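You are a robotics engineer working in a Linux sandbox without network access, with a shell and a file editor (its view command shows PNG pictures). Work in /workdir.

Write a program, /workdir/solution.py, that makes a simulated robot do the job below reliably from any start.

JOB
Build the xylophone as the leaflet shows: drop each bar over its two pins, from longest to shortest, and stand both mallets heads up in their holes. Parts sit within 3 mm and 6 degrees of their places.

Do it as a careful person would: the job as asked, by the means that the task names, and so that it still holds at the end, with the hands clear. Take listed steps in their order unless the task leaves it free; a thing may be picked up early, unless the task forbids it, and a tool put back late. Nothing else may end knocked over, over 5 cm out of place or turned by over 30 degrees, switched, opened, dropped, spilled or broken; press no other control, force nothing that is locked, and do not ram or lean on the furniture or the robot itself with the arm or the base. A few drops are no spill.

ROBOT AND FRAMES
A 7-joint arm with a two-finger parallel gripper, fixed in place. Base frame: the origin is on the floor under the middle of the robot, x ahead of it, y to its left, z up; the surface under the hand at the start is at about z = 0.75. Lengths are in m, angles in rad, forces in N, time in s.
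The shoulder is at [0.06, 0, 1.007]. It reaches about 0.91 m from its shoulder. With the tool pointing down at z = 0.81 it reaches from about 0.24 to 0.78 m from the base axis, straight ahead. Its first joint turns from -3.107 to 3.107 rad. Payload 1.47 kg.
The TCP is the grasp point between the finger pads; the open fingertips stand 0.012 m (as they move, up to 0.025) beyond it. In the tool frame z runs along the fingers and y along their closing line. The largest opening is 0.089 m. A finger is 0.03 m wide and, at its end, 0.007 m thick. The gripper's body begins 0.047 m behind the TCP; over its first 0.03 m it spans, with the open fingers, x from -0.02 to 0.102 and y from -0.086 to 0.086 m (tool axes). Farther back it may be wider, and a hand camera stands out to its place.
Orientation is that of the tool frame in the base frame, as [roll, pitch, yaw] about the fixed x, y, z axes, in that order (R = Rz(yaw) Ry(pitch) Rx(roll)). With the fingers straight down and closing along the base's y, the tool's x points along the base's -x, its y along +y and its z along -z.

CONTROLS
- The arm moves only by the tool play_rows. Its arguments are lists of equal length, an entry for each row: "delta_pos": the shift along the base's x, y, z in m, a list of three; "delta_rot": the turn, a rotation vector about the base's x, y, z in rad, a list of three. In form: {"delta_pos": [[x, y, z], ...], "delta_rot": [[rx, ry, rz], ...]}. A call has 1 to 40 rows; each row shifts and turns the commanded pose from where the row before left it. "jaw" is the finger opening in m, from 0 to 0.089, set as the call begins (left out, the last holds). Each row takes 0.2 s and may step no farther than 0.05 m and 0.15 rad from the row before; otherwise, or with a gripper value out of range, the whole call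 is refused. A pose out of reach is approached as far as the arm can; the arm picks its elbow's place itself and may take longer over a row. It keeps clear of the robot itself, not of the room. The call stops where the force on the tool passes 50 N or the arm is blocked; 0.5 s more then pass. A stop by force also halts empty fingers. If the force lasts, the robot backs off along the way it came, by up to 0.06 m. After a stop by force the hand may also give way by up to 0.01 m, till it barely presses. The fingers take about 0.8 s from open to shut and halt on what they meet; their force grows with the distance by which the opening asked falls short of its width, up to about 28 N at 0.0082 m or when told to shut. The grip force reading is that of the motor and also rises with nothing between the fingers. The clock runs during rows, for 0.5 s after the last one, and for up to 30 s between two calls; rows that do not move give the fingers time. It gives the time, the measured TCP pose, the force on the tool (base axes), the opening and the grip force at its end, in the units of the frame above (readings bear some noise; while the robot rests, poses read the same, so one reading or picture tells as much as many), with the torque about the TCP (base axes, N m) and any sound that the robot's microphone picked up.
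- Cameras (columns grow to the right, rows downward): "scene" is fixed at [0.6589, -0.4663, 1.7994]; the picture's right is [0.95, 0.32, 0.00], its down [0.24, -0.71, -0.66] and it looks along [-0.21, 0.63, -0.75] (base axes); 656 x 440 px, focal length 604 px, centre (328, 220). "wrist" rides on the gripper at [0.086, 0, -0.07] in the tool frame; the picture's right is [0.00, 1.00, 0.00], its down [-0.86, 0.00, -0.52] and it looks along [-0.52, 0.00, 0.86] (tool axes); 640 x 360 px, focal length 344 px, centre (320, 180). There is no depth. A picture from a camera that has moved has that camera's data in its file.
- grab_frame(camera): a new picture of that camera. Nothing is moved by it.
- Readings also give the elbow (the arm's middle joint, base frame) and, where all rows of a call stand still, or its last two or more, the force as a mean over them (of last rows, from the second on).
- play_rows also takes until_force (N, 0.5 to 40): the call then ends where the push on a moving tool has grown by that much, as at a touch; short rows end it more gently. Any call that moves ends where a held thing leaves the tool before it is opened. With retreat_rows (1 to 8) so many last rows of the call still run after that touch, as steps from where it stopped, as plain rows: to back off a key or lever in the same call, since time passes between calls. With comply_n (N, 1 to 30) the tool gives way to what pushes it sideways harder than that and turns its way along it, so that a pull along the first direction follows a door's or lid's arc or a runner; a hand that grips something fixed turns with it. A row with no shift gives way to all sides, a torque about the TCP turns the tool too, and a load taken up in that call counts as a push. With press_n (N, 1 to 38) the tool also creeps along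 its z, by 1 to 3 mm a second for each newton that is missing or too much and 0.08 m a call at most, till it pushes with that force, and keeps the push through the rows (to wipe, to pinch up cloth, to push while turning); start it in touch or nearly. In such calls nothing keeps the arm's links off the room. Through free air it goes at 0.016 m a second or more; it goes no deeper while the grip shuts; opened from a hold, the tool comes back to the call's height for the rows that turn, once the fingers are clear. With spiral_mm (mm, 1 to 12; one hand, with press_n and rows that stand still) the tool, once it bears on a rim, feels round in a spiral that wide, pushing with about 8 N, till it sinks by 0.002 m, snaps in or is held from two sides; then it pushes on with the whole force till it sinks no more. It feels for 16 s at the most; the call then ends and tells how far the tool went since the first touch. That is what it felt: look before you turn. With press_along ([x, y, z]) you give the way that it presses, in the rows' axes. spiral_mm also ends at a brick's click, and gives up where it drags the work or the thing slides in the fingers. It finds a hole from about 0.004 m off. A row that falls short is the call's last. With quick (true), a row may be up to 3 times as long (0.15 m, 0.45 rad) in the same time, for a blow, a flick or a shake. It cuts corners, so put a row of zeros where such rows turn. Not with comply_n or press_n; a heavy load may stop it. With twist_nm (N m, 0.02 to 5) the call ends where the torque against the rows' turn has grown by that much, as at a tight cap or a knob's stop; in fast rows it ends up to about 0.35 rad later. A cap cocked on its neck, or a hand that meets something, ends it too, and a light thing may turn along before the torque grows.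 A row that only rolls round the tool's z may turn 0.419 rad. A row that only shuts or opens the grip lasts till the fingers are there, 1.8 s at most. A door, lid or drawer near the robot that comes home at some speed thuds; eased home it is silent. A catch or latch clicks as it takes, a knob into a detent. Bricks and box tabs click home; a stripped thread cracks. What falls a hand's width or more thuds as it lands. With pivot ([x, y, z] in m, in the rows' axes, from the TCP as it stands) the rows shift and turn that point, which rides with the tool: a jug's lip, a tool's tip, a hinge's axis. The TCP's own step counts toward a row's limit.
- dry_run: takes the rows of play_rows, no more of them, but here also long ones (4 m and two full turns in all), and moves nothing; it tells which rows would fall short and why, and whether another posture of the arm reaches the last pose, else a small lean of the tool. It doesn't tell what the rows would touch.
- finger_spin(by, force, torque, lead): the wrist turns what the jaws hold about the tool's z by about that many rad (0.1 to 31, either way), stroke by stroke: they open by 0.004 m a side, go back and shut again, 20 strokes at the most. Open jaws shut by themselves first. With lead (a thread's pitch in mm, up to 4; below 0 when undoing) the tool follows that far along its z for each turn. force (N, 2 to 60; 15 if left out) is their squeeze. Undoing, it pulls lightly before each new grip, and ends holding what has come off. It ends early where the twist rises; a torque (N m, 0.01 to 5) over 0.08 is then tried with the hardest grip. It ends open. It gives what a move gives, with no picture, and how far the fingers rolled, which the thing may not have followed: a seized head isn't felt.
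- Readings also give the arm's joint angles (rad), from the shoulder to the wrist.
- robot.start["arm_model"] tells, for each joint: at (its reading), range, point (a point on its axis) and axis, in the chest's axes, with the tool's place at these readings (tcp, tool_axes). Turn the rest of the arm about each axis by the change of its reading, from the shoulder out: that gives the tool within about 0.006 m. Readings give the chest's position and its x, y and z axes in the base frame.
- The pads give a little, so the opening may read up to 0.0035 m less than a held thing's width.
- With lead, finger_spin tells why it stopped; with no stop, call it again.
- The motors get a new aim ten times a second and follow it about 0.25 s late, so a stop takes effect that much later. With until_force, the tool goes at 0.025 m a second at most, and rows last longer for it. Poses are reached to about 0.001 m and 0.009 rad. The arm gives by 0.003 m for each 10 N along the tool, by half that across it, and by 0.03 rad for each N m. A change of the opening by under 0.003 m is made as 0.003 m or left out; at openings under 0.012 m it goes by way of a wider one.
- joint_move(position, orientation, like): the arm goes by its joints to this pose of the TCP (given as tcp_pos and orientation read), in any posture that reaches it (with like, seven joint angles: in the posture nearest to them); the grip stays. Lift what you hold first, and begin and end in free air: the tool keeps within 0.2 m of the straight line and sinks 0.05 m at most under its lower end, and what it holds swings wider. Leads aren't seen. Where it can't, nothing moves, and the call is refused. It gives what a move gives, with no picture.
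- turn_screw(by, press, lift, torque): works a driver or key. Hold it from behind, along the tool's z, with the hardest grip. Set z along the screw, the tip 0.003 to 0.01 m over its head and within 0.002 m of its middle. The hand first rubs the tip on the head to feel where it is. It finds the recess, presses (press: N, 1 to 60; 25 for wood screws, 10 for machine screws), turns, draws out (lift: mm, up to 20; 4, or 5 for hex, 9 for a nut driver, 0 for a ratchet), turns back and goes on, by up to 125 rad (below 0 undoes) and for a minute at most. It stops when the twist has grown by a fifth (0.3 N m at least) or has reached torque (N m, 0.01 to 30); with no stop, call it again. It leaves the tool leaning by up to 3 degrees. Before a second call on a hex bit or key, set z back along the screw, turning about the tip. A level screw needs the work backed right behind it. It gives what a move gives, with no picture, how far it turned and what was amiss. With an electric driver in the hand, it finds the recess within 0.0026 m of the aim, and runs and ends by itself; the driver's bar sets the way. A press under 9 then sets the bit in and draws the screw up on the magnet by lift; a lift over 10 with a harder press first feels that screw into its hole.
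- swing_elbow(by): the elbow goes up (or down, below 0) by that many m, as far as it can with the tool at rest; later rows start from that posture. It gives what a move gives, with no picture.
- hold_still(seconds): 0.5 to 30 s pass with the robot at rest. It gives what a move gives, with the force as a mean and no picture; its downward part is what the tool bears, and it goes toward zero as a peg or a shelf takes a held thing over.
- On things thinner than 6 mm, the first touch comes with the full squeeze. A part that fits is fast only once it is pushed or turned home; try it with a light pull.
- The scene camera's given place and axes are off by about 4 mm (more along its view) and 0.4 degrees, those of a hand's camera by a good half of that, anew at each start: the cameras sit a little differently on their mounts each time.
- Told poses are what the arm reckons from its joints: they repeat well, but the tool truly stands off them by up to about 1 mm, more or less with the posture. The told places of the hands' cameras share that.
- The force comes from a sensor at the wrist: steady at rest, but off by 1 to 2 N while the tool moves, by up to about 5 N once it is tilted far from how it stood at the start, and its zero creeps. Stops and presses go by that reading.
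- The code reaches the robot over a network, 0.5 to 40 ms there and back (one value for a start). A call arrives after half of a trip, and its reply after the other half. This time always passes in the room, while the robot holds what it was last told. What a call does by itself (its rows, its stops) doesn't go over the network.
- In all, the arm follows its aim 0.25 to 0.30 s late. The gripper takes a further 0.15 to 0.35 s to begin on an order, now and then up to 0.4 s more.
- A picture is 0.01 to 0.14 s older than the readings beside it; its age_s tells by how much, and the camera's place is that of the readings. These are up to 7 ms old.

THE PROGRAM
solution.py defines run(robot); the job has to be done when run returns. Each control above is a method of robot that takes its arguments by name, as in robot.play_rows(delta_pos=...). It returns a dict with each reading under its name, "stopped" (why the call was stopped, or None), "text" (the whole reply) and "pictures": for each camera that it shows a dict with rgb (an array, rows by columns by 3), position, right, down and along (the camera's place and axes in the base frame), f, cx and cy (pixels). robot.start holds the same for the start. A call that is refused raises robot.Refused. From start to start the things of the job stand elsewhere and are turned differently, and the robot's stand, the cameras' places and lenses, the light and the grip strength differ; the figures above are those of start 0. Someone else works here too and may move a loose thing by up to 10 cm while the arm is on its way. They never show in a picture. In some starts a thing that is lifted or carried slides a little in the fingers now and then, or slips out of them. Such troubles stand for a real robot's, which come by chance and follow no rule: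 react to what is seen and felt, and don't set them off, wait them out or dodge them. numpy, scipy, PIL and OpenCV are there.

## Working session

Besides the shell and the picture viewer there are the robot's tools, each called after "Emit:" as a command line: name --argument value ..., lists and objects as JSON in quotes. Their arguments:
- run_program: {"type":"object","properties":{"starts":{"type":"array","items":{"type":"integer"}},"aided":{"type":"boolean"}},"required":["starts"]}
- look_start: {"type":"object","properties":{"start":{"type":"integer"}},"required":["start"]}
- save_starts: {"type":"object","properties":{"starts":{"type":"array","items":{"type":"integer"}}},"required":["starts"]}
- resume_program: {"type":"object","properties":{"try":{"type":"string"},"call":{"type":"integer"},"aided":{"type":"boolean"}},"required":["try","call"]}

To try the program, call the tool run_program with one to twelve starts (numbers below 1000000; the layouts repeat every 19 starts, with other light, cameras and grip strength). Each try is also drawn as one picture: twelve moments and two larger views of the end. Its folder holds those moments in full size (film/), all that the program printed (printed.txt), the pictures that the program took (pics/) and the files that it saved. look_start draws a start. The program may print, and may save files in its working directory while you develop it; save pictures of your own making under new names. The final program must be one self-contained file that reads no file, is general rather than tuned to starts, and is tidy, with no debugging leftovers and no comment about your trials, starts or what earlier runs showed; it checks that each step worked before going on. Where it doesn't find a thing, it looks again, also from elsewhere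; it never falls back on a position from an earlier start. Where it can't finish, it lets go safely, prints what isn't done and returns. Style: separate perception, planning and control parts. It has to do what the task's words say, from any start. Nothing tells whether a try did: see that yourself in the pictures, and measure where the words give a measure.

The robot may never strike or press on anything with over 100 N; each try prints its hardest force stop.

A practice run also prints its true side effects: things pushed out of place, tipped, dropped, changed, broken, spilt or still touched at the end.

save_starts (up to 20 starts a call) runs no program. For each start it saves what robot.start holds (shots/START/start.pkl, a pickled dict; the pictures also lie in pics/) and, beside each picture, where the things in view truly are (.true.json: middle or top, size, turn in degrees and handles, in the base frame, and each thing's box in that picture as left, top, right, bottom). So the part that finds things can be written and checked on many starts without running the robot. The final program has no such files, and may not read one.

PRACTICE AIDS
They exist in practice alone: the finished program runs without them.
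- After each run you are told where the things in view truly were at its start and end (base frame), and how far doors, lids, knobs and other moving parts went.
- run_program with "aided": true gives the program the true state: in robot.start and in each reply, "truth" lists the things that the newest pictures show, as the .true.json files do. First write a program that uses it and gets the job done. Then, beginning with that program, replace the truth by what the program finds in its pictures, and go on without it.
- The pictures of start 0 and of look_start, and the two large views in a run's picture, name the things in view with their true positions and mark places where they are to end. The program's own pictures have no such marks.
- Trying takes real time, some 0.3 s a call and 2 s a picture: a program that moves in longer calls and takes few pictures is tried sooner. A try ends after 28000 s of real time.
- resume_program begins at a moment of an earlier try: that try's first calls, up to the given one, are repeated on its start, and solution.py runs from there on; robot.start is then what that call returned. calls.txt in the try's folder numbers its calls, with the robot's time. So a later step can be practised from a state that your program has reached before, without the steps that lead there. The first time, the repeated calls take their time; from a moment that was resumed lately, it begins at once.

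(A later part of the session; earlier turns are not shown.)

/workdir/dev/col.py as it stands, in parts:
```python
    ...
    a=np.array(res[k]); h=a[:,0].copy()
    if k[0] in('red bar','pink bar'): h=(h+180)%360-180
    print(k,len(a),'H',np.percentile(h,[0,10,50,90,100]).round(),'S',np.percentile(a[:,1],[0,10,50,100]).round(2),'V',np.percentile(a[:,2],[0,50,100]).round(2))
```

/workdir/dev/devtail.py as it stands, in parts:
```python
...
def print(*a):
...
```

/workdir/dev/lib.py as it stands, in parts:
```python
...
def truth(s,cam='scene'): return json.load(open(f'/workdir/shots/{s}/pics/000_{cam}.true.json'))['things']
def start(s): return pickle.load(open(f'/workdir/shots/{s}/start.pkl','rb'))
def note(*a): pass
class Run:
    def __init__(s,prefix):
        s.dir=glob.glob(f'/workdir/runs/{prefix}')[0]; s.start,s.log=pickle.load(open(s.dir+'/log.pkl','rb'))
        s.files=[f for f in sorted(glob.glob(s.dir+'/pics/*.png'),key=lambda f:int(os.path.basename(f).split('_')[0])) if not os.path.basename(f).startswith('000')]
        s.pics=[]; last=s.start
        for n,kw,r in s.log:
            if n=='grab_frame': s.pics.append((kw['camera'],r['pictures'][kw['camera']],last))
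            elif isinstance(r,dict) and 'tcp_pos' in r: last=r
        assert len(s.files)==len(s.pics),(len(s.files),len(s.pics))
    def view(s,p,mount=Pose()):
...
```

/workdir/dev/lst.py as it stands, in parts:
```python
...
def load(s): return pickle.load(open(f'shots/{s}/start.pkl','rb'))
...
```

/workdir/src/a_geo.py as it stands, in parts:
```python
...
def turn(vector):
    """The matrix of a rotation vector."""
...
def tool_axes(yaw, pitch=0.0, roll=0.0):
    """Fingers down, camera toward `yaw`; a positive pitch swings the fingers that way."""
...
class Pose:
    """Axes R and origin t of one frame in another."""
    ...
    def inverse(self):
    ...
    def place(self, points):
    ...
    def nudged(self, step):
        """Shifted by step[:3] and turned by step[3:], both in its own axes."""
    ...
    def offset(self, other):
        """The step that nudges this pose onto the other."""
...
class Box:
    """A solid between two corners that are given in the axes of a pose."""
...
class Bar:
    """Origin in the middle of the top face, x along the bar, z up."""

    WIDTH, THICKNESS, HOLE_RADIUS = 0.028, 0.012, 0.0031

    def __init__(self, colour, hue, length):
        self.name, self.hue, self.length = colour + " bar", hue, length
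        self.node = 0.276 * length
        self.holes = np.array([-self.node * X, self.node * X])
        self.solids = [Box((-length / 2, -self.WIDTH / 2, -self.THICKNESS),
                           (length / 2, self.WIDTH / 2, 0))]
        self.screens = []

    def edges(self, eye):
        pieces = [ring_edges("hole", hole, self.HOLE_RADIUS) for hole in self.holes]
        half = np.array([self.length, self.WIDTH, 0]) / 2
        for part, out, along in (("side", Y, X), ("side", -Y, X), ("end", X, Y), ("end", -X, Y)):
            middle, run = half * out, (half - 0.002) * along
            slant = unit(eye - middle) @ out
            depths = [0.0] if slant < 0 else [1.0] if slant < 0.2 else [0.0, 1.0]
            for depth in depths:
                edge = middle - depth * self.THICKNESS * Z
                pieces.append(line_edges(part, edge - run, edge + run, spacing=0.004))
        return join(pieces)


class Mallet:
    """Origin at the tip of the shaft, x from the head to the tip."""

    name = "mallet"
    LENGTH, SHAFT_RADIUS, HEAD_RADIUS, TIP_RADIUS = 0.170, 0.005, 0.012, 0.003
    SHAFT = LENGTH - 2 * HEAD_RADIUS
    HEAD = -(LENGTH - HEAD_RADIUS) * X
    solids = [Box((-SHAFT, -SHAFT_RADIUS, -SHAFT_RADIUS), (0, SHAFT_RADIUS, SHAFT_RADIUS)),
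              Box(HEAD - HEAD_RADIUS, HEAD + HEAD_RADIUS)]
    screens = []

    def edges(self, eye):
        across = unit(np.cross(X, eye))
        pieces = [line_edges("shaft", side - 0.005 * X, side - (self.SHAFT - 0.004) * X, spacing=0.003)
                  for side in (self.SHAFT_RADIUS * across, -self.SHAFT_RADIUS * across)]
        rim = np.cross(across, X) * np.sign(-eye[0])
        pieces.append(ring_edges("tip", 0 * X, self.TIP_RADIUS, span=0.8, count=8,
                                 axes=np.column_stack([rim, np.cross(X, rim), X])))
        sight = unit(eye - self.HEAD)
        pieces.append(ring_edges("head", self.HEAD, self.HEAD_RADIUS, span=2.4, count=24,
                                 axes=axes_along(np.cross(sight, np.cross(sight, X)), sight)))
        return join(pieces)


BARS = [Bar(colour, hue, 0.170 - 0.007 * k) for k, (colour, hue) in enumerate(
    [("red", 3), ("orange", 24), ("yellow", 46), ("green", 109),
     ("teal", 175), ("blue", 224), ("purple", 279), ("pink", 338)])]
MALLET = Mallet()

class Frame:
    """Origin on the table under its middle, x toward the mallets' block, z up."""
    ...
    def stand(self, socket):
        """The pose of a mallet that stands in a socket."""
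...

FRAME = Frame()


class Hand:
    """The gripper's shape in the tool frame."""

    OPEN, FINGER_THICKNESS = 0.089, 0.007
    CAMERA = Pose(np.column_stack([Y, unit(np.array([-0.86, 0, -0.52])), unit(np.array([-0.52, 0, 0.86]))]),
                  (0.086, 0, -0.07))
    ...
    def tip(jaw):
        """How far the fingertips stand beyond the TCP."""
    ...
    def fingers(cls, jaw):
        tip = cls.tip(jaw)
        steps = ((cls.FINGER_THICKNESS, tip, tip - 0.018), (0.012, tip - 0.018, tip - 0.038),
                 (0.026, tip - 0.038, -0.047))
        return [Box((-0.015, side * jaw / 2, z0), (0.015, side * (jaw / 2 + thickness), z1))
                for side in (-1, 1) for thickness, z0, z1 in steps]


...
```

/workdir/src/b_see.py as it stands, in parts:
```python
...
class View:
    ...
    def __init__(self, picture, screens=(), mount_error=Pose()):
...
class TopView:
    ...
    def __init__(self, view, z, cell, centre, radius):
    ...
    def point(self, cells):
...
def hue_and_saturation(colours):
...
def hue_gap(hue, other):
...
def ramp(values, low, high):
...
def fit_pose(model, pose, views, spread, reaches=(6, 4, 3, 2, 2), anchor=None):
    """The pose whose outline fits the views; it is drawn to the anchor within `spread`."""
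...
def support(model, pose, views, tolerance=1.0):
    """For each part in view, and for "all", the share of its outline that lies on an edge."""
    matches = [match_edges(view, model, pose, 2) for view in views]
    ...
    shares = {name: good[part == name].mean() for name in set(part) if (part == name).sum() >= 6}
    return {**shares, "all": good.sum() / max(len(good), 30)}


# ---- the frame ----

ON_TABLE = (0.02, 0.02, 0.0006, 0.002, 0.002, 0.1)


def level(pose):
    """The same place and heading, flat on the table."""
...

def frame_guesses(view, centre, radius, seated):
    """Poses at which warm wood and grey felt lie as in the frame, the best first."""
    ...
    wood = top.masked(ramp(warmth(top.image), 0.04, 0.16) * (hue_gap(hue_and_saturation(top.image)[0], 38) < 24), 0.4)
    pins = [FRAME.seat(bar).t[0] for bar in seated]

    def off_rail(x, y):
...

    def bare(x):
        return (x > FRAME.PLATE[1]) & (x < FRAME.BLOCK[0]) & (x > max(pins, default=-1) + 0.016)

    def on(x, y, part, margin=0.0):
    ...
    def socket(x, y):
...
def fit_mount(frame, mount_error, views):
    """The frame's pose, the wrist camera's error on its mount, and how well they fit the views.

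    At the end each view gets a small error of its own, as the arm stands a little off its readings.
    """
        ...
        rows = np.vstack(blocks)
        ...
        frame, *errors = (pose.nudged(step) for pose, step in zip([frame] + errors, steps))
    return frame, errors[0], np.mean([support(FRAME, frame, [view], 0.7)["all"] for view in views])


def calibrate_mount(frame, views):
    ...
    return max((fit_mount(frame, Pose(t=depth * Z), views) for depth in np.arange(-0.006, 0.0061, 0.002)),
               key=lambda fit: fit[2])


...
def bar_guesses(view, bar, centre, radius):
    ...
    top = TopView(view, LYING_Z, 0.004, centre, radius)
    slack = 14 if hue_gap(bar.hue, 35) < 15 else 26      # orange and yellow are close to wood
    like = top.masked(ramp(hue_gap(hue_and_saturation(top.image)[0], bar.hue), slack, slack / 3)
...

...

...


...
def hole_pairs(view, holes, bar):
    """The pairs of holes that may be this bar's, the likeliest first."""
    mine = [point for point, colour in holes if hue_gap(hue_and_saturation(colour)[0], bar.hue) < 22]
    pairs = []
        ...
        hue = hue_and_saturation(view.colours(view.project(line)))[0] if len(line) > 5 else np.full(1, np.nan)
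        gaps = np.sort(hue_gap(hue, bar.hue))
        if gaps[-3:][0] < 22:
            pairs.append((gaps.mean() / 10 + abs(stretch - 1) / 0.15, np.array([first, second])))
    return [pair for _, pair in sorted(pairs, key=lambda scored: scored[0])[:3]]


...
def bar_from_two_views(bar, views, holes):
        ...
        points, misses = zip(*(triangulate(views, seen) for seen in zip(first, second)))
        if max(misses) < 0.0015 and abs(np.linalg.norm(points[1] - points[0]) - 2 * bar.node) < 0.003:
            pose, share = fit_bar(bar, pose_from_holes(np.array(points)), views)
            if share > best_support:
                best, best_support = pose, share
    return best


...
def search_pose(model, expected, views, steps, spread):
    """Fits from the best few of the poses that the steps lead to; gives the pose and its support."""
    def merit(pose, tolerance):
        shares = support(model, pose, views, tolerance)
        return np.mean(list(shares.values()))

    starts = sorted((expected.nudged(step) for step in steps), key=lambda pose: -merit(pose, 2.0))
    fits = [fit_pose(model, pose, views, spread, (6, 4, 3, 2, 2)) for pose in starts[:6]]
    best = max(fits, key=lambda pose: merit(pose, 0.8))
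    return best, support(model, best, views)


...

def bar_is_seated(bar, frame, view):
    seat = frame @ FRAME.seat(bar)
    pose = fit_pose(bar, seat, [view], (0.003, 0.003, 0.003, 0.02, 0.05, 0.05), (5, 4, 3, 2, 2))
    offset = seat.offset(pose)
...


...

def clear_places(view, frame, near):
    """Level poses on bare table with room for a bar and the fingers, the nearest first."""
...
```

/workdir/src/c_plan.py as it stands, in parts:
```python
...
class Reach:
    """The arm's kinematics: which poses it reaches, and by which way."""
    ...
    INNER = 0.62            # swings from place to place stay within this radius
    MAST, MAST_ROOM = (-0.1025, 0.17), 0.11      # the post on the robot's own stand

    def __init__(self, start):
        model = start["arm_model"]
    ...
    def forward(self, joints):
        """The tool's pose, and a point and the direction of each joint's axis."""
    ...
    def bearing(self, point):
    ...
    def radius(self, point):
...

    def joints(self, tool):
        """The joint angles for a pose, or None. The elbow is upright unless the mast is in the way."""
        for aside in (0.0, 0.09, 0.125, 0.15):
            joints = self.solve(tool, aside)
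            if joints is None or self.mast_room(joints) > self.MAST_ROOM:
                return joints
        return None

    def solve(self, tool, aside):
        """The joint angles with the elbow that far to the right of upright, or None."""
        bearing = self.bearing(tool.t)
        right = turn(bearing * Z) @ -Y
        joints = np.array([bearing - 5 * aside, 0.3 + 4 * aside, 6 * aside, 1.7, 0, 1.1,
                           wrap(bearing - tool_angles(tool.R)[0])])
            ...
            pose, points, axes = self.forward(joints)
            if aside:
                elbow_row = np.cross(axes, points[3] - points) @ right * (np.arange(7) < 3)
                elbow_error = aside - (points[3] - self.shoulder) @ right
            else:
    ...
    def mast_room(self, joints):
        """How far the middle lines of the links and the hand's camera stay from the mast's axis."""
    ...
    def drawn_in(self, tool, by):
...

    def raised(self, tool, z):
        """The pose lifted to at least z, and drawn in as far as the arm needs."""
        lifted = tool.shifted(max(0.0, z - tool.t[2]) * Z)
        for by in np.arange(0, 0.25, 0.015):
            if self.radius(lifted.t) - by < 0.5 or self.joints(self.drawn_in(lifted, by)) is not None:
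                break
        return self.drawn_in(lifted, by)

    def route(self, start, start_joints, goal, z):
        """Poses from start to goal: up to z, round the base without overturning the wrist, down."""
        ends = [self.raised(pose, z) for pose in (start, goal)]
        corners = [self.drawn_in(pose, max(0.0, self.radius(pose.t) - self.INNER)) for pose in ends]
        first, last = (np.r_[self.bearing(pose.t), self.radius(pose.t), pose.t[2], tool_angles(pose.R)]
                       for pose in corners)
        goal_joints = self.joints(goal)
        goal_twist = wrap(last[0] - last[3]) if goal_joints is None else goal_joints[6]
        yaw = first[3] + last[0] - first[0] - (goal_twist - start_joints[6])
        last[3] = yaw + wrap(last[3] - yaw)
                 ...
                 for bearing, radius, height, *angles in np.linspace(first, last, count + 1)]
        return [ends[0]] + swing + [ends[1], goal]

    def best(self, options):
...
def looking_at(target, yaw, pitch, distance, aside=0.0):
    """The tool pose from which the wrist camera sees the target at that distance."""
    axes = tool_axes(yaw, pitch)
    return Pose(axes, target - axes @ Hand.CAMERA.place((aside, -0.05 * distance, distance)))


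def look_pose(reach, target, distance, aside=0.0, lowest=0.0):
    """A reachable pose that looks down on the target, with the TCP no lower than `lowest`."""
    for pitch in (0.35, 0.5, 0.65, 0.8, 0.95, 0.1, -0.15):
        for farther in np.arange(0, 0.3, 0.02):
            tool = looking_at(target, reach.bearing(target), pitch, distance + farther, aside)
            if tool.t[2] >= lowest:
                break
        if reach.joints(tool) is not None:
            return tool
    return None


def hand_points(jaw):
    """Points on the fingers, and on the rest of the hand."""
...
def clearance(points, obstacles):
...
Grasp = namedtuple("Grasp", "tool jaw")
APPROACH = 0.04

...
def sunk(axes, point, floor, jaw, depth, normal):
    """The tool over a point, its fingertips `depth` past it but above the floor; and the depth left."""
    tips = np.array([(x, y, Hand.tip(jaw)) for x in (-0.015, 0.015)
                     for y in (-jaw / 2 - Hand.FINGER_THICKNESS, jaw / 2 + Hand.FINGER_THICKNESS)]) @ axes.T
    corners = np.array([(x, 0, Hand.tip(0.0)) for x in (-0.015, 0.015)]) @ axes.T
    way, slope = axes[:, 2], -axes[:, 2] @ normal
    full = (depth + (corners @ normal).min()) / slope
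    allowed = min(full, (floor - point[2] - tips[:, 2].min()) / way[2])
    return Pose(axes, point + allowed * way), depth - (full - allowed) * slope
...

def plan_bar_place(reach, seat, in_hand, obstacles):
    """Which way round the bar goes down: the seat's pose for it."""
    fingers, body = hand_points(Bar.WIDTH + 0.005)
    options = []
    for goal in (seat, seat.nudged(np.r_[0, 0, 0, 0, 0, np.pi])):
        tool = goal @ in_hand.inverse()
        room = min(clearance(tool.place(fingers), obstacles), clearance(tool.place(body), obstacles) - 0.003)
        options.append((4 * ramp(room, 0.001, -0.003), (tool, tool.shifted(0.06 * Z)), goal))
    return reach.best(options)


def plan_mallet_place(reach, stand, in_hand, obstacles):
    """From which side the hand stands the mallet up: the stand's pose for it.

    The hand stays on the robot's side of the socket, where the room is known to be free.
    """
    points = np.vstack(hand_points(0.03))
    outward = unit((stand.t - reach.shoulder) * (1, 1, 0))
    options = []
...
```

View /tmp/m.png

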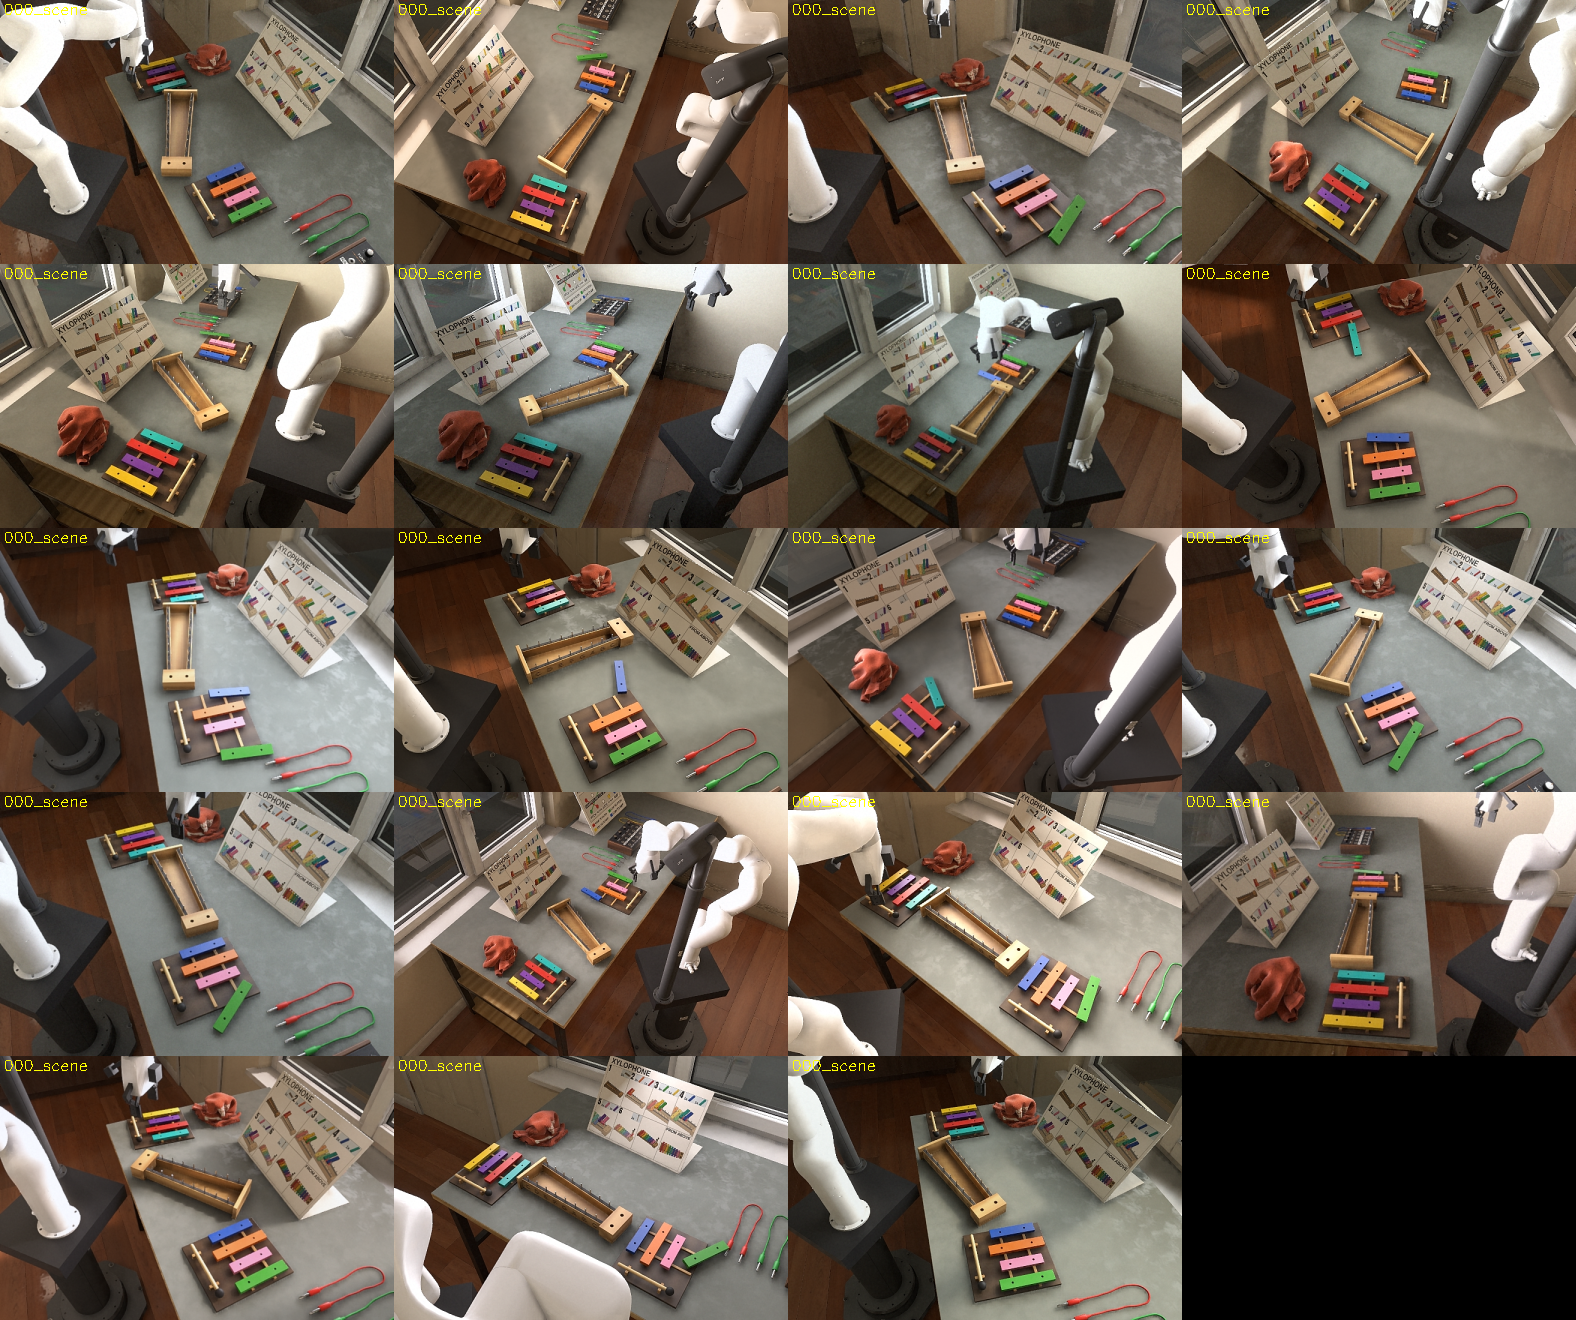

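```bash
cd /workdir && cat runs/009*/notes.txt | cut -c1-260 | head -60; cat dev/x1.py; python3 - <<'E'
exec(open('dev/lib.py').read())
for s in range(19):
    st=start(s); R=Reach(st)
    T=truth(s)
    out=[]
    for t in T:
        if 'bar' in t['name'] or 'mallet' in t['name'] or 'frame' in t['name'] or 'xylo' in t['name']:
            c=np.array(t['centre']); out.append((t['name'][:4],round(R.bearing(c),2),round(R.radius(c),2)))
    print(s,R.shoulder.round(3),[o for o in out if o[0] in('red ','gree','teal','pink','mall','xylo','fram')])
E
```

```text
stage [0.05 0.52 0.95] [ 1.36  0.19  0.25  1.87 -0.05  1.09  0.06] [0.069, 0.1051, 1.2849] 0.169 3.8
   #2/p0 ROBOT every row is in reach None
DRY yellow every row is in reach
   #3/p0 ROBOT every row is in reach None
DRY yellow2 every row is in reach
swing [ 0.43  0.67  1.45  1.83 -0.69  1.29  0.5 ] [0.05 0.52 0.95] [ 0.44  0.62  1.41  1.83 -0.65  1.26  0.47] [0.1991, 0.1221, 1.2399] 0.235 6.0
   #5/p0 ROBOT every row is in reach None
DRY yellow every row is in reach
yellow ok [-0.358  0.448  0.885] [ 1.6   0.85  1.06  1.47 -0.76  1.27  1.21] [0.0081, 0.236, 1.1811] 0.115 8.6
down ok [-0.358  0.447  0.835] [ 1.61  0.91  1.    1.52 -0.8   1.17  1.24] [0.006, 0.2461, 1.1659] 0.121 9.5
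up ok [-0.358  0.447  0.885] [ 1.6   0.84  1.04  1.48 -0.74  1.25  1.2 ] [0.0069, 0.2341, 1.1841] 0.112 10.4
high ok [-0.357  0.448  1.035] [ 1.69  0.75  1.13  1.13 -0.66  1.61  1.12] [-0.0133, 0.2091, 1.205] 0.085 11.8
low ok [-0.358  0.447  0.885] [ 1.6   0.85  1.07  1.48 -0.76  1.27  1.21] [0.008, 0.2361, 1.1811] 0.114 13.2
-0.3 None
   #11/p0 ROBOT every row is in reach None
DRY mallet every row is in reach
0.3 [ 0.93656189  0.40182958  1.17247718  2.34930545  0.79529045  0.68022188
 -1.81986205]
   #12/p0 ROBOT every row is in reach None
DRY mallet every row is in reach
red ok [-0.251  0.447  0.885] [ 1.21  0.69  1.19  1.81 -0.71  1.14  1.11] [0.0858, 0.2059, 1.2202] 0.143 15.2
stage ok [0.05 0.52 0.95] [ 0.44  0.62  1.41  1.83 -0.65  1.26  0.47] [0.1979, 0.1229, 1.24] 0.235 17.5
right ok [0.35 0.42 0.9 ] [-0.18  0.63  1.34  1.94 -0.68  1.14  0.44] [0.249, 0.0181, 1.2361] 0.235 19.8
stage ok [0.05  0.521 0.95 ] [ 0.45  0.62  1.4   1.82 -0.65  1.27  0.48] [0.197, 0.124, 1.2409] 0.235 21.9
   #17/p0 ROBOT every row is in reach None
DRY yellow every row is in reach
swing [ 1.59  0.18  0.    1.87 -0.    1.09  0.02] [0.05 0.52 0.95] [ 1.54  0.19  0.05  1.86 -0.01  1.1   0.04] [0.0599, 0.1059, 1.285] 0.162 25.0
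yellow direct ok [-0.359  0.447  0.886] [ 1.78  0.68  0.74  1.5  -0.49  1.15  1.07] [-0.0191, 0.2032, 1.2101] 0.078 28.1
time_s: 29.5
tcp_pos: [-0.3588, 0.4471, 0.8856]
orientation: [3.14, -0.002, 1.538]
contact_force: [-0.5, -0.3, -0.2]
torque: [0.04, -0.06, -0.01]
grip_width: 0.0889
grasp_force: 0.0
joint angles: [1.501, 1.089, 1.374, 1.443, -1.066, 1.459, 1.33]
elbow: [0.0268, 0.2671, 1.1339]
chest position: [0.0, 0.0001, 1.007]
chest axes: [[1.0, -0.0001, 0.0], [0.0001, 1.0, 0.0], [0.0, 0.0, 1.0]]

def run(robot):
    arm=Arm(robot); R=arm.reach
    def st(n):
        j=arm.reading["joint angles"]; print(n,np.round(arm.pose.t,3),np.round(j,2),arm.reading["elbow"],round(R.mast_room(j),3),arm.reading["time_s"])
    def go(n,*p):
        ok=arm.play(p); st(n+(' ok' if ok else ' FAIL'))
    def dry(n,poses):
        b=arm.aim;P=[];Q=[]
        for p in poses:
            P.append((p.t-b.t).tolist());Q.append(turn_vector(p.R@b.R.T).tolist());b=p
        print('DRY',n,robot.dry_run(delta_pos=P,delta_rot=Q)["text"][:500])
    def swing(a):
        j=R.solve(arm.aim,a)
        arm.reading=robot.joint_move(position=list(arm.reading["tcp_pos"]),orientation=list(arm.reading["orientation"]),like=j.tolist()); arm.aim=arm.pose
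        st(f'swing {np.round(j,2)}')
    stage=Pose(tool_axes(1.57),(0.05,.52,.95))
    arm.move(*R.route(arm.aim,arm.reading["joint angles"],stage,1.05)); st('stage')
    Yl=Pose(tool_axes(np.radians(88)),(-.358,.447,.885)); M=Pose(tool_axes(np.radians(178),.8,-.3),(-.273,.33,.86))
    dry('yellow',[Yl]); dry('yellow2',[Pose(Yl.R,(-.1,.58,.885)),Pose(Yl.R,(-.3,.55,.885)),Yl])
    swing(0.15)
    dry('yellow',[Yl])
    go('yellow',Yl); go('down',Yl.shifted(-.05*Z)); go('up',Yl); go('high',Yl.shifted(.15*Z)); go('low',Yl)
    for roll in (-.3,.3):
        M=Pose(tool_axes(np.radians(178),.8,roll),(-.273,.33,.86)); print(roll,R.joints(M)); dry('mallet',[M])
    go('red',Pose(Yl.R,(-.25,.447,.885)))
    go('stage',stage); go('right',Pose(tool_axes(1),(.35,.42,.9)));go('stage',stage); dry('yellow',[Yl])
    swing(0.0)
    go('yellow direct',Pose(Yl.R,(-.1,.58,.885)),Pose(Yl.R,(-.3,.55,.885)),Yl)
    print(robot.swing_elbow(by=-0.08)["text"])
0 [0.06  0.    1.007] [('xylo', 0.98, 0.45), ('red ', 1.43, 0.65), ('gree', 0.22, 0.6), ('teal', 1.37, 0.62), ('pink', 0.3, 0.57), ('mall', 1.61, 0.59), ('mall', 0.23, 0.45)]
1 [0.06  0.    1.007] [('xylo', 0.87, 0.48), ('red ', 1.39, 0.61), ('gree', 0.19, 0.71), ('teal', 1.32, 0.59), ('pink', 0.22, 0.6), ('mall', 1.57, 0.54), ('mall', 0.14, 0.48)]
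2 [ 0.06  -0.     1.007] [('xylo', 0.78, 0.45), ('red ', 1.37, 0.55), ('gree', 0.06, 0.67), ('teal', 1.28, 0.52), ('pink', 0.13, 0.59), ('mall', 1.56, 0.47), ('mall', 0.03, 0.48), ('xylo', 0.68, 0.8)]
3 [0.06  0.    1.007] [('xylo', 1.58, 0.46), ('red ', 2.18, 0.55), ('gree', 0.89, 0.6), ('teal', 2.09, 0.52), ('pink', 0.94, 0.56), ('mall', 2.38, 0.48), ('mall', 0.78, 0.46)]
4 [0.06  0.    1.007] [('xylo', -0.02, 0.4), ('red ', 0.67, 0.49), ('gree', -0.78, 0.64), ('teal', 0.58, 0.46), ('pink', -0.75, 0.53), ('mall', 0.91, 0.43), ('mall', -0.89, 0.42)]
5 [0.06  0.    1.007] [('xylo', 0.95, 0.56), ('red ', 1.39, 0.69), ('gree', 0.27, 0.65), ('teal', 1.33, 0.67), ('pink', 0.35, 0.64), ('mall', 1.54, 0.62), ('mall', 0.33, 0.51)]
6 [0.06  0.    1.007] [('xylo', 0.79, 0.48), ('red ', 1.28, 0.63), ('gree', 0.14, 0.7), ('teal', 1.2, 0.61), ('pink', 0.2, 0.67), ('mall', 1.43, 0.54), ('mall', 0.12, 0.55)]
7 [0.06  0.    1.007] [('xylo', 0.85, 0.51), ('red ', 1.45, 0.6), ('gree', 0.2, 0.58), ('teal', 1.27, 0.57), ('pink', 0.28, 0.56), ('mall', 1.62, 0.52), ('mall', 0.24, 0.43)]
8 [0.06  0.    1.007] [('xylo', 0.77, 0.55), ('red ', 1.22, 0.7), ('gree', 0.17, 0.79), ('teal', 1.15, 0.68), ('pink', 0.24, 0.71), ('mall', 1.36, 0.6), ('mall', 0.18, 0.59)]
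9 [0.06  0.    1.007] [('xylo', 0.96, 0.53), ('red ', 1.44, 0.65), ('gree', 0.22, 0.6), ('teal', 1.37, 0.63), ('pink', 0.3, 0.57), ('mall', 1.6, 0.57), ('mall', 0.23, 0.45)]
10 [0.06  0.    1.007] [('xylo', 0.94, 0.52), ('red ', 1.48, 0.64), ('gree', 0.27, 0.62), ('teal', 1.35, 0.61), ('pink', 0.34, 0.59), ('mall', 1.66, 0.57), ('mall', 0.24, 0.47)]
11 [0.06  0.    1.007] [('xylo', 1.0, 0.56), ('red ', 1.47, 0.71), ('gree', 0.28, 0.61), ('teal', 1.43, 0.65), ('pink', 0.41, 0.6), ('mall', 1.62, 0.63), ('mall', 0.38, 0.47)]
12 [ 0.06  -0.     1.007] [('xylo', 0.99, 0.5), ('red ', 1.52, 0.59), ('gree', 0.13, 0.58), ('teal', 1.45, 0.56), ('pink', 0.25, 0.53), ('mall', 1.71, 0.53), ('mall', 0.17, 0.41), ('xylo', 0.83, 0.81)]
13 [ 0.06  -0.     1.007] [('xylo', 1.08, 0.53), ('red ', 1.49, 0.69), ('gree', 0.26, 0.62), ('teal', 1.43, 0.65), ('pink', 0.38, 0.55), ('mall', 1.66, 0.63), ('mall', 0.33, 0.43)]
14 [ 0.06  -0.     1.007] [('xylo', 0.86, 0.52), ('red ', 1.38, 0.62), ('gree', 0.17, 0.66), ('teal', 1.3, 0.6), ('pink', 0.23, 0.6), ('mall', 1.54, 0.54), ('mall', 0.14, 0.48)]
15 [0.06  0.    1.007] [('xylo', 0.7, 0.55), ('red ', 1.24, 0.56), ('gree', 0.07, 0.74), ('teal', 1.15, 0.54), ('pink', 0.13, 0.68), ('mall', 1.41, 0.47), ('mall', 0.04, 0.57)]
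16 [0.06  0.    1.007] [('xylo', 0.74, 0.43), ('red ', 1.35, 0.55), ('gree', 0.06, 0.63), ('teal', 1.27, 0.51), ('pink', 0.13, 0.59), ('mall', 1.56, 0.48), ('mall', 0.01, 0.48)]
17 [ 0.06  -0.     1.007] [('xylo', 0.79, 0.62), ('red ', 1.24, 0.68), ('gree', 0.19, 0.78), ('teal', 1.17, 0.65), ('pink', 0.25, 0.7), ('mall', 1.38, 0.58), ('mall', 0.19, 0.58)]
18 [0.06  0.    1.007] [('xylo', 0.9, 0.38), ('red ', 1.44, 0.57), ('gree', 0.13, 0.6), ('teal', 1.36, 0.54), ('pink', 0.2, 0.58), ('mall', 1.63, 0.5), ('mall', 0.12, 0.46)]
```

```bash
cd /workdir && grep -h " held " runs/00[78]*/printed.txt | awk '{print $3,$4,$5,$6,$7,$8}' | tr -d '[],' | sed 's/mm//;s/deg//' | awk '{ if (($1*$1+$3*$3)>6 || $5*$5>4) print }' | head -40; python3 - <<'E'
exec(open('dev/lib.py').read())
for p in sorted(glob.glob('runs/00[78]*')):
    st,log=pickle.load(open(p+'/log.pkl','rb')); R=Reach(st); A=[]
    for n,kw,r in log:
        if isinstance(r,dict) and 'joint angles' in r:
            _,pts,_=R.forward(np.array(r['joint angles'])); right=turn(R.bearing(pts[5])*Z)@-Y
            A.append((pts[3]-R.shoulder)@right)
    print(p,np.percentile(A,[0,5,50,95,100]).round(3),sum(n=='joint_move' for n,_,_ in log))
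T={t['name']:t for t in truth(0)}
for a,b in (('red bar','purple bar'),('red bar','teal bar'),('orange bar','pink bar')): print(np.linalg.norm(np.subtract(T[a]['centre'],T[b]['centre'])))
print([ (t['name'],t['size']) for t in truth(0)])
E
```

```text
-0.7 0.5 -4.3 -0.0 -2.9 -0.1
-0.4 0.2 -6.9 0.0 -5.2 -0.1
-1.3 0.4 3.1 -0.0 1.5 -0.1
-0.1 -0.8 -3.5 0.0 -3.7 0.1
1.7 -0.3 -4.0 0.0 -1.7 -0.3
0.4 -0.5 -2.6 0.0 -2.1 -0.1
-0.7 -0.5 -5.6 0.0 -4.0 -0.2
-4.8 0.4 0.0 0.0 0.1 -0.1
-0.9 -0.1 -2.3 -0.0 -1.0 0.0
2.9 0.0 1.0 -0.0 -3.8 0.0
runs/007_start0 [-0.047 -0.042 -0.002  0.099  0.171] 0
runs/008_start1 [-0.082 -0.025  0.022  0.062  0.063] 0
runs/008_start10 [-0.148 -0.066  0.002  0.132  0.255] 14
runs/008_start2 [-0.116 -0.036 -0.     0.064  0.152] 5
runs/008_start3 [-0.05  -0.047  0.022  0.047  0.048] 0
runs/008_start4 [-0.148 -0.078  0.002  0.04   0.17 ] 2
runs/008_start5 [-0.11  -0.06   0.007  0.035  0.086] 1
runs/008_start6 [-0.089 -0.057  0.     0.107  0.155] 4
runs/008_start8 [-0.152 -0.084 -0.014  0.073  0.258] 11
0.05315072906367327
0.053150729063673276
0.052325901807804526
[('xylophone frame', [0.394, 0.136, 0.065]), ('red bar', [0.028, 0.17, 0.012]), ('orange bar', [0.028, 0.163, 0.012]), ('yellow bar', [0.028, 0.156, 0.012]), ('green bar', [0.028, 0.149, 0.012]), ('teal bar', [0.028, 0.142, 0.012]), ('blue bar', [0.028, 0.135, 0.012]), ('purple bar', [0.028, 0.128, 0.012]), ('pink bar', [0.028, 0.121, 0.012]), ('mallet', [0.024, 0.024, 0.17]), ('mallet', [0.024, 0.024, 0.17]), ('bar board', [0.205, 0.24, 0.024])]
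```

```bash
cd /workdir && mkdir -p old && cp -r src old/src_v1 && python3 - <<'E'
import re
p='src/a_geo.py'; s=open(p).read()
s=s.replace('''    def __init__(self, colour, hue, length):
        self.name, self.hue, self.length = colour + " bar", hue, length
''','''    def __init__(self, colour, hue, hue_slack, length):
        self.name, self.hue, self.hue_slack, self.length = colour + " bar", hue, hue_slack, length
''')
s=s.replace('''    WIDTH, THICKNESS, HOLE_RADIUS = 0.028, 0.012, 0.0031
''','''    WIDTH, THICKNESS, HOLE_RADIUS = 0.028, 0.012, 0.0031
    MIDDLE, GRIP_WIDTH = 0 * X, WIDTH
''')
s=s.replace('''    HEAD = -(LENGTH - HEAD_RADIUS) * X
''','''    HEAD = -(LENGTH - HEAD_RADIUS) * X
    MIDDLE, GRIP_WIDTH = -LENGTH / 2 * X, 2 * SHAFT_RADIUS
''')
s=s.replace('''BARS = [Bar(colour, hue, 0.170 - 0.007 * k) for k, (colour, hue) in enumerate(
    [("red", 3), ("orange", 24), ("yellow", 46), ("green", 109),
     ("teal", 175), ("blue", 224), ("purple", 279), ("pink", 338)])]
''','''BARS = [Bar(*colour, length=0.170 - 0.007 * k) for k, colour in enumerate(
    [("red", 3, 22), ("orange", 24, 22), ("yellow", 46, 22), ("green", 109, 32),
     ("teal", 175, 32), ("blue", 224, 32), ("purple", 286, 38), ("pink", 335, 34)])]
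''')
s=s.replace('''FRAME = Frame()

''','''FRAME = Frame()

# What goes where, in the order of the leaflet; the poses are given in the frame's axes.
Slot = namedtuple("Slot", "name model pose")
SLOTS = ([Slot(bar.name, bar, FRAME.seat(bar)) for bar in BARS]
         + [Slot(f"mallet {socket + 1}", MALLET, FRAME.stand(socket)) for socket in (0, 1)])

''')
s=s.replace('''        steps = ((cls.FINGER_THICKNESS, tip, tip - 0.018), (0.012, tip - 0.018, tip - 0.038),
                 (0.026, tip - 0.038, -0.047))
        return [Box((-0.015, side * jaw / 2, z0), (0.015, side * (jaw / 2 + thickness), z1))
                for side in (-1, 1) for thickness, z0, z1 in steps]
''','''        taper = ((0.0085, 0, 0.004), (0.0115, 0.004, 0.01), (0.016, 0.01, 0.03), (0.026, 0.03, tip + 0.047))
        return [Box((-0.015, side * jaw / 2, tip - start), (0.015, side * (jaw / 2 + thickness), tip - end))
                for side in (-1, 1) for thickness, start, end in taper]

    @classmethod
    def lowest(cls, tool, jaw):
        """The height of the fingertips' lowest corner."""
        span = jaw / 2 + cls.FINGER_THICKNESS
        return tool.place(list(itertools.product((-0.015, 0.015), (-span, span), [cls.tip(jaw)])))[:, 2].min()
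''')
open(p,'w').write(s)

p='src/b_see.py'; s=open(p).read()
# frame
s=s.replace('''def frame_guesses(view, centre, radius, seated):''','''def frame_guesses(view, centre, radius, filled):''')
s=s.replace('''    pins = [FRAME.seat(bar).t[0] for bar in seated]
''','''    covered = max((slot.pose.t[0] + 0.016 for slot in filled), default=FRAME.PLATE[1])
''')
s=s.replace('''        return (x > FRAME.PLATE[1]) & (x < FRAME.BLOCK[0]) & (x > max(pins, default=-1) + 0.016)
''','''        return (x > covered) & (x < FRAME.BLOCK[0])
''')
s=s.replace('''    """The frame's pose, the wrist camera's error on its mount, and how well they fit the views.
''','''    """The frame's pose, the wrist camera's error on its mount, and how well they fit each view.
''')
s=s.replace('''np.mean([support(FRAME, frame, [view], 0.7)["all"] for view in views])''','''[support(FRAME, frame, [view], 0.7)["all"] for view in views]''')
s=s.replace('''               key=lambda fit: fit[2])
''','''               key=lambda fit: sum(fit[2]))


def follow_frame(frame, view):
    """The frame's pose as a near view shows it, or None if it no longer stands there."""
    spread = (0.0015, 0.0015, 0.0006, 0.002, 0.002, 0.006)
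    fits = [fit_pose(FRAME, frame, [view], spread, reaches, anchor=level(frame))
            for reaches in ((2, 2, 2), (6, 4, 3, 2, 2), (16, 12, 8, 6, 4, 3, 2, 2))]
    best = max(fits, key=lambda pose: merit(FRAME, pose, [view], 1.0))
    return best if support(FRAME, best, [view])["all"] > 0.45 else None
''')
s=s.replace('''    return {**shares, "all": good.sum() / max(len(good), 30)}
''','''    return {**shares, "all": good.sum() / max(len(good), 30)}


def merit(model, pose, views, tolerance):
    """The support with each part counted alike."""
    return np.mean(list(support(model, pose, views, tolerance).values()))
''')
s=s.replace('''    def merit(pose, tolerance):
        shares = support(model, pose, views, tolerance)
        return np.mean(list(shares.values()))

    starts = sorted((expected.nudged(step) for step in steps), key=lambda pose: -merit(pose, 2.0))''','''    starts = sorted((expected.nudged(step) for step in steps), key=lambda pose: -merit(model, pose, views, 2.0))''')
s=s.replace('''key=lambda pose: merit(pose, 0.8))''','''key=lambda pose: merit(model, pose, views, 0.8))''')
# bars
s=s.replace('''    slack = 14 if hue_gap(bar.hue, 35) < 15 else 26      # orange and yellow are close to wood''','''    slack = 14 if hue_gap(bar.hue, 35) < 15 else bar.hue_slack      # orange and yellow are close to wood''')
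s=s.replace('''if hue_gap(hue_and_saturation(colour)[0], bar.hue) < 22]''','''if hue_gap(hue_and_saturation(colour)[0], bar.hue) < bar.hue_slack]''')
s=s.replace('''        gaps = np.sort(hue_gap(hue, bar.hue))
        if gaps[-3:][0] < 22:
            pairs.append((gaps.mean() / 10 + abs(stretch - 1) / 0.15, np.array([first, second])))''','''        gaps = np.sort(hue_gap(hue, bar.hue)) / bar.hue_slack
        if gaps[-3:][0] < 1:
            pairs.append((2 * gaps.mean() + abs(stretch - 1) / 0.15, np.array([first, second])))''')
s=s.replace('''abs(np.linalg.norm(points[1] - points[0]) - 2 * bar.node) < 0.003:''','''abs(np.linalg.norm(points[1] - points[0]) - 2 * bar.node) < 0.002:''')
s=s.replace('''            if share > best_support:
                best, best_support = pose, share''','''            if share > best_support and pose.tilt < 0.95:
                best, best_support = pose, share''')
s=s.replace('''def bar_is_seated(bar, frame, view):
    seat = frame @ FRAME.seat(bar)
    pose''','''def is_at(model, pose, place):
    """Whether a measured pose is that of a part in its place; a single view tells heights roughly."""
    shift = pose.place(model.MIDDLE) - place.place(model.MIDDLE)
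    cosine = pose.R[:, 0] @ place.R[:, 0]
    aligned = cosine > np.cos(0.09) if model is MALLET else abs(cosine) > np.cos(0.06) and pose.tilt < 0.08
    return aligned and np.linalg.norm(shift[:2]) < 0.004 and abs(shift[2]) < 0.0045


def shows_in_place(view, model, place):
    """Whether the view shows a bar on its seat, or a mallet in its socket."""
    if model is MALLET:
        pose = fit_pose(model, place, [view], (0.004, 0.001, 0.001, 1e-4, 0.03, 0.03), (12, 8, 5, 3, 2, 2))
        shares = support(model, pose, [view], 1.3)
        seen = shares.get("shaft", 0) > 0.45 and shares.get("head", 0) > 0.3
    else:
        pose = fit_pose(model, place, [view], (0.003, 0.003, 0.002, 0.02, 0.05, 0.05), (5, 4, 3, 2, 2))
        shares = support(model, pose, [view])
        seen = shares.get("side", 0) > 0.5 and shares.get("end", 1) > 0.3
    note("in place", model.name, place.offset(pose), shares)
    return seen and is_at(model, pose, place)


def bar_is_seated(bar, frame, view):
    seat = frame @ FRAME.seat(bar)
    pose''')
a=s.index('def bar_is_seated'); b=s.index('def clear_places')
s=s[:a]+s[b:]
open(p,'w').write(s)

p='src/c_plan.py'; s=open(p).read()
s=s.replace('''        for aside in (0.0, 0.09, 0.125, 0.15):
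            joints = self.solve(tool, aside)
            if joints is None or self.mast_room(joints) > self.MAST_ROOM:
                return joints
        return None
''','''        for aside in (0.0, 0.15, 0.18, 0.12):
            joints = self.solve(tool, aside)
            if joints is None and not aside:
                break
            if joints is not None and self.mast_room(joints) > self.MAST_ROOM:
                return joints
        return None
''')
s=s.replace('''        right = turn(bearing * Z) @ -Y
        joints = np.array''','''        joints = np.array''')
s=s.replace('''            if aside:
                elbow_row''','''            if aside:
                right = self.right_of(points[5])
                elbow_row''')
s=s.replace('''    def joints(self, tool):''','''    def right_of(self, point):
        return turn(self.bearing(point) * Z) @ -Y

    def aside(self, joints):
        """How far the elbow stands to the right of upright."""
        points = self.forward(np.asarray(joints))[1]
        return (points[3] - self.shoulder) @ self.right_of(points[5])

    def joints(self, tool):''')
s=s.replace('''    MAST, MAST_ROOM = (-0.1025, 0.17), 0.11      # the post on the robot's own stand
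''','''    MAST, MAST_ROOM = (-0.1025, 0.17), 0.11      # the post on the robot's own stand
    MAST_BEARING = 1.7      # beyond this the mast may be in the way
''')
a=s.index('    def raised(self'); b=s.index('    def route(self')
s=s[:a]+'''    def raised(self, tool, z):
        """The pose lifted to at least z, and shifted as far as the arm needs for that."""
        lifted = tool.shifted(max(0.0, z - tool.t[2]) * Z)
        inward = self.drawn_in(tool, 1.0).t - tool.t
        if self.bearing(tool.t) > self.MAST_BEARING:
            ways = (self.right_of(tool.t), inward, -inward)
        else:
            ways = (inward,) if self.radius(tool.t) > 0.5 else ()
        shifted = (lifted.shifted(by * way) for by in np.arange(0, 0.25, 0.015) for way in ways)
        return next((pose for pose in shifted if self.joints(pose) is not None), lifted)

    def staging(self, tool, z):
        """A pose near this one at which the elbow is free to swing either way."""
        bearing = min(self.bearing(tool.t), self.MAST_BEARING - 0.3)
        return Pose(tool_axes(bearing), self.shoulder * (1, 1, 0) + turn(bearing * Z) @ (0.42, 0, z))

'''+s[b:]
s=s.replace('''        return [ends[0]] + swing + [ends[1], goal]
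''','''        swing = [self.raised(pose, z) if self.bearing(pose.t) > self.MAST_BEARING else pose for pose in swing]
        return [ends[0]] + swing + [ends[1], goal]
''')
s=s.replace("(aside, -0.05 * distance, distance)","(aside, -0.13 * distance, distance)")
a=s.index('def look_pose'); b=s.index('def hand_points')
s=s[:a]+'''def look_pose(reach, target, distance, aside=0.0, lowest=0.0):
    """A reachable pose that looks down on the target, with the TCP no lower than `lowest`."""
    for swing, pitch in itertools.product((0, 0.6, 1.2), (0.35, 0.5, 0.65, 0.8, 0.95, 0.1, -0.15)):
        for farther in np.arange(0, 0.3, 0.02):
            tool = looking_at(target, reach.bearing(target) + swing, pitch, distance + farther, aside)
            if tool.t[2] >= lowest:
                break
        if reach.joints(tool) is not None:
            return tool
    return None


'''+s[b:]
s=s.replace("APPROACH = 0.04","APPROACH = 0.05")
s=s.replace('''    tips = np.array([(x, y, Hand.tip(jaw)) for x in (-0.015, 0.015)
                     for y in (-jaw / 2 - Hand.FINGER_THICKNESS, jaw / 2 + Hand.FINGER_THICKNESS)]) @ axes.T
''','')
s=s.replace("(floor - point[2] - tips[:, 2].min()) / way[2]","(floor - Hand.lowest(Pose(axes, point), jaw)) / way[2]")
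a=s.index('def plan_bar_place'); b=s.index('def plan_mallet_place')
s=s[:a]+'''def plan_bar_place(reach, seat, in_hand, obstacles):
    """Which way round the bar goes down: the seat's pose for it."""
    body = hand_points(Bar.WIDTH)[1]
    options = []
    for goal in (seat, seat.nudged(np.r_[0, 0, 0, 0, 0, np.pi])):
        tool = goal @ in_hand.inverse()
        room = clearance(tool.place(body), obstacles)
        if room > 0:
            options.append((3 * ramp(room, 0.01, 0), (tool, tool.shifted(0.06 * Z)), goal))
    return reach.best(options)


def release_height(tool, seat):
    """How far over its seat a bar is let go, so that the fingers stay out of the narrow gaps."""
    return np.clip(seat.t[2] - 0.003 - Hand.lowest(tool, Bar.WIDTH), 0, 0.013)


'''+s[b:]
open(p,'w').write(s)
E
```

```text
(no output)
```

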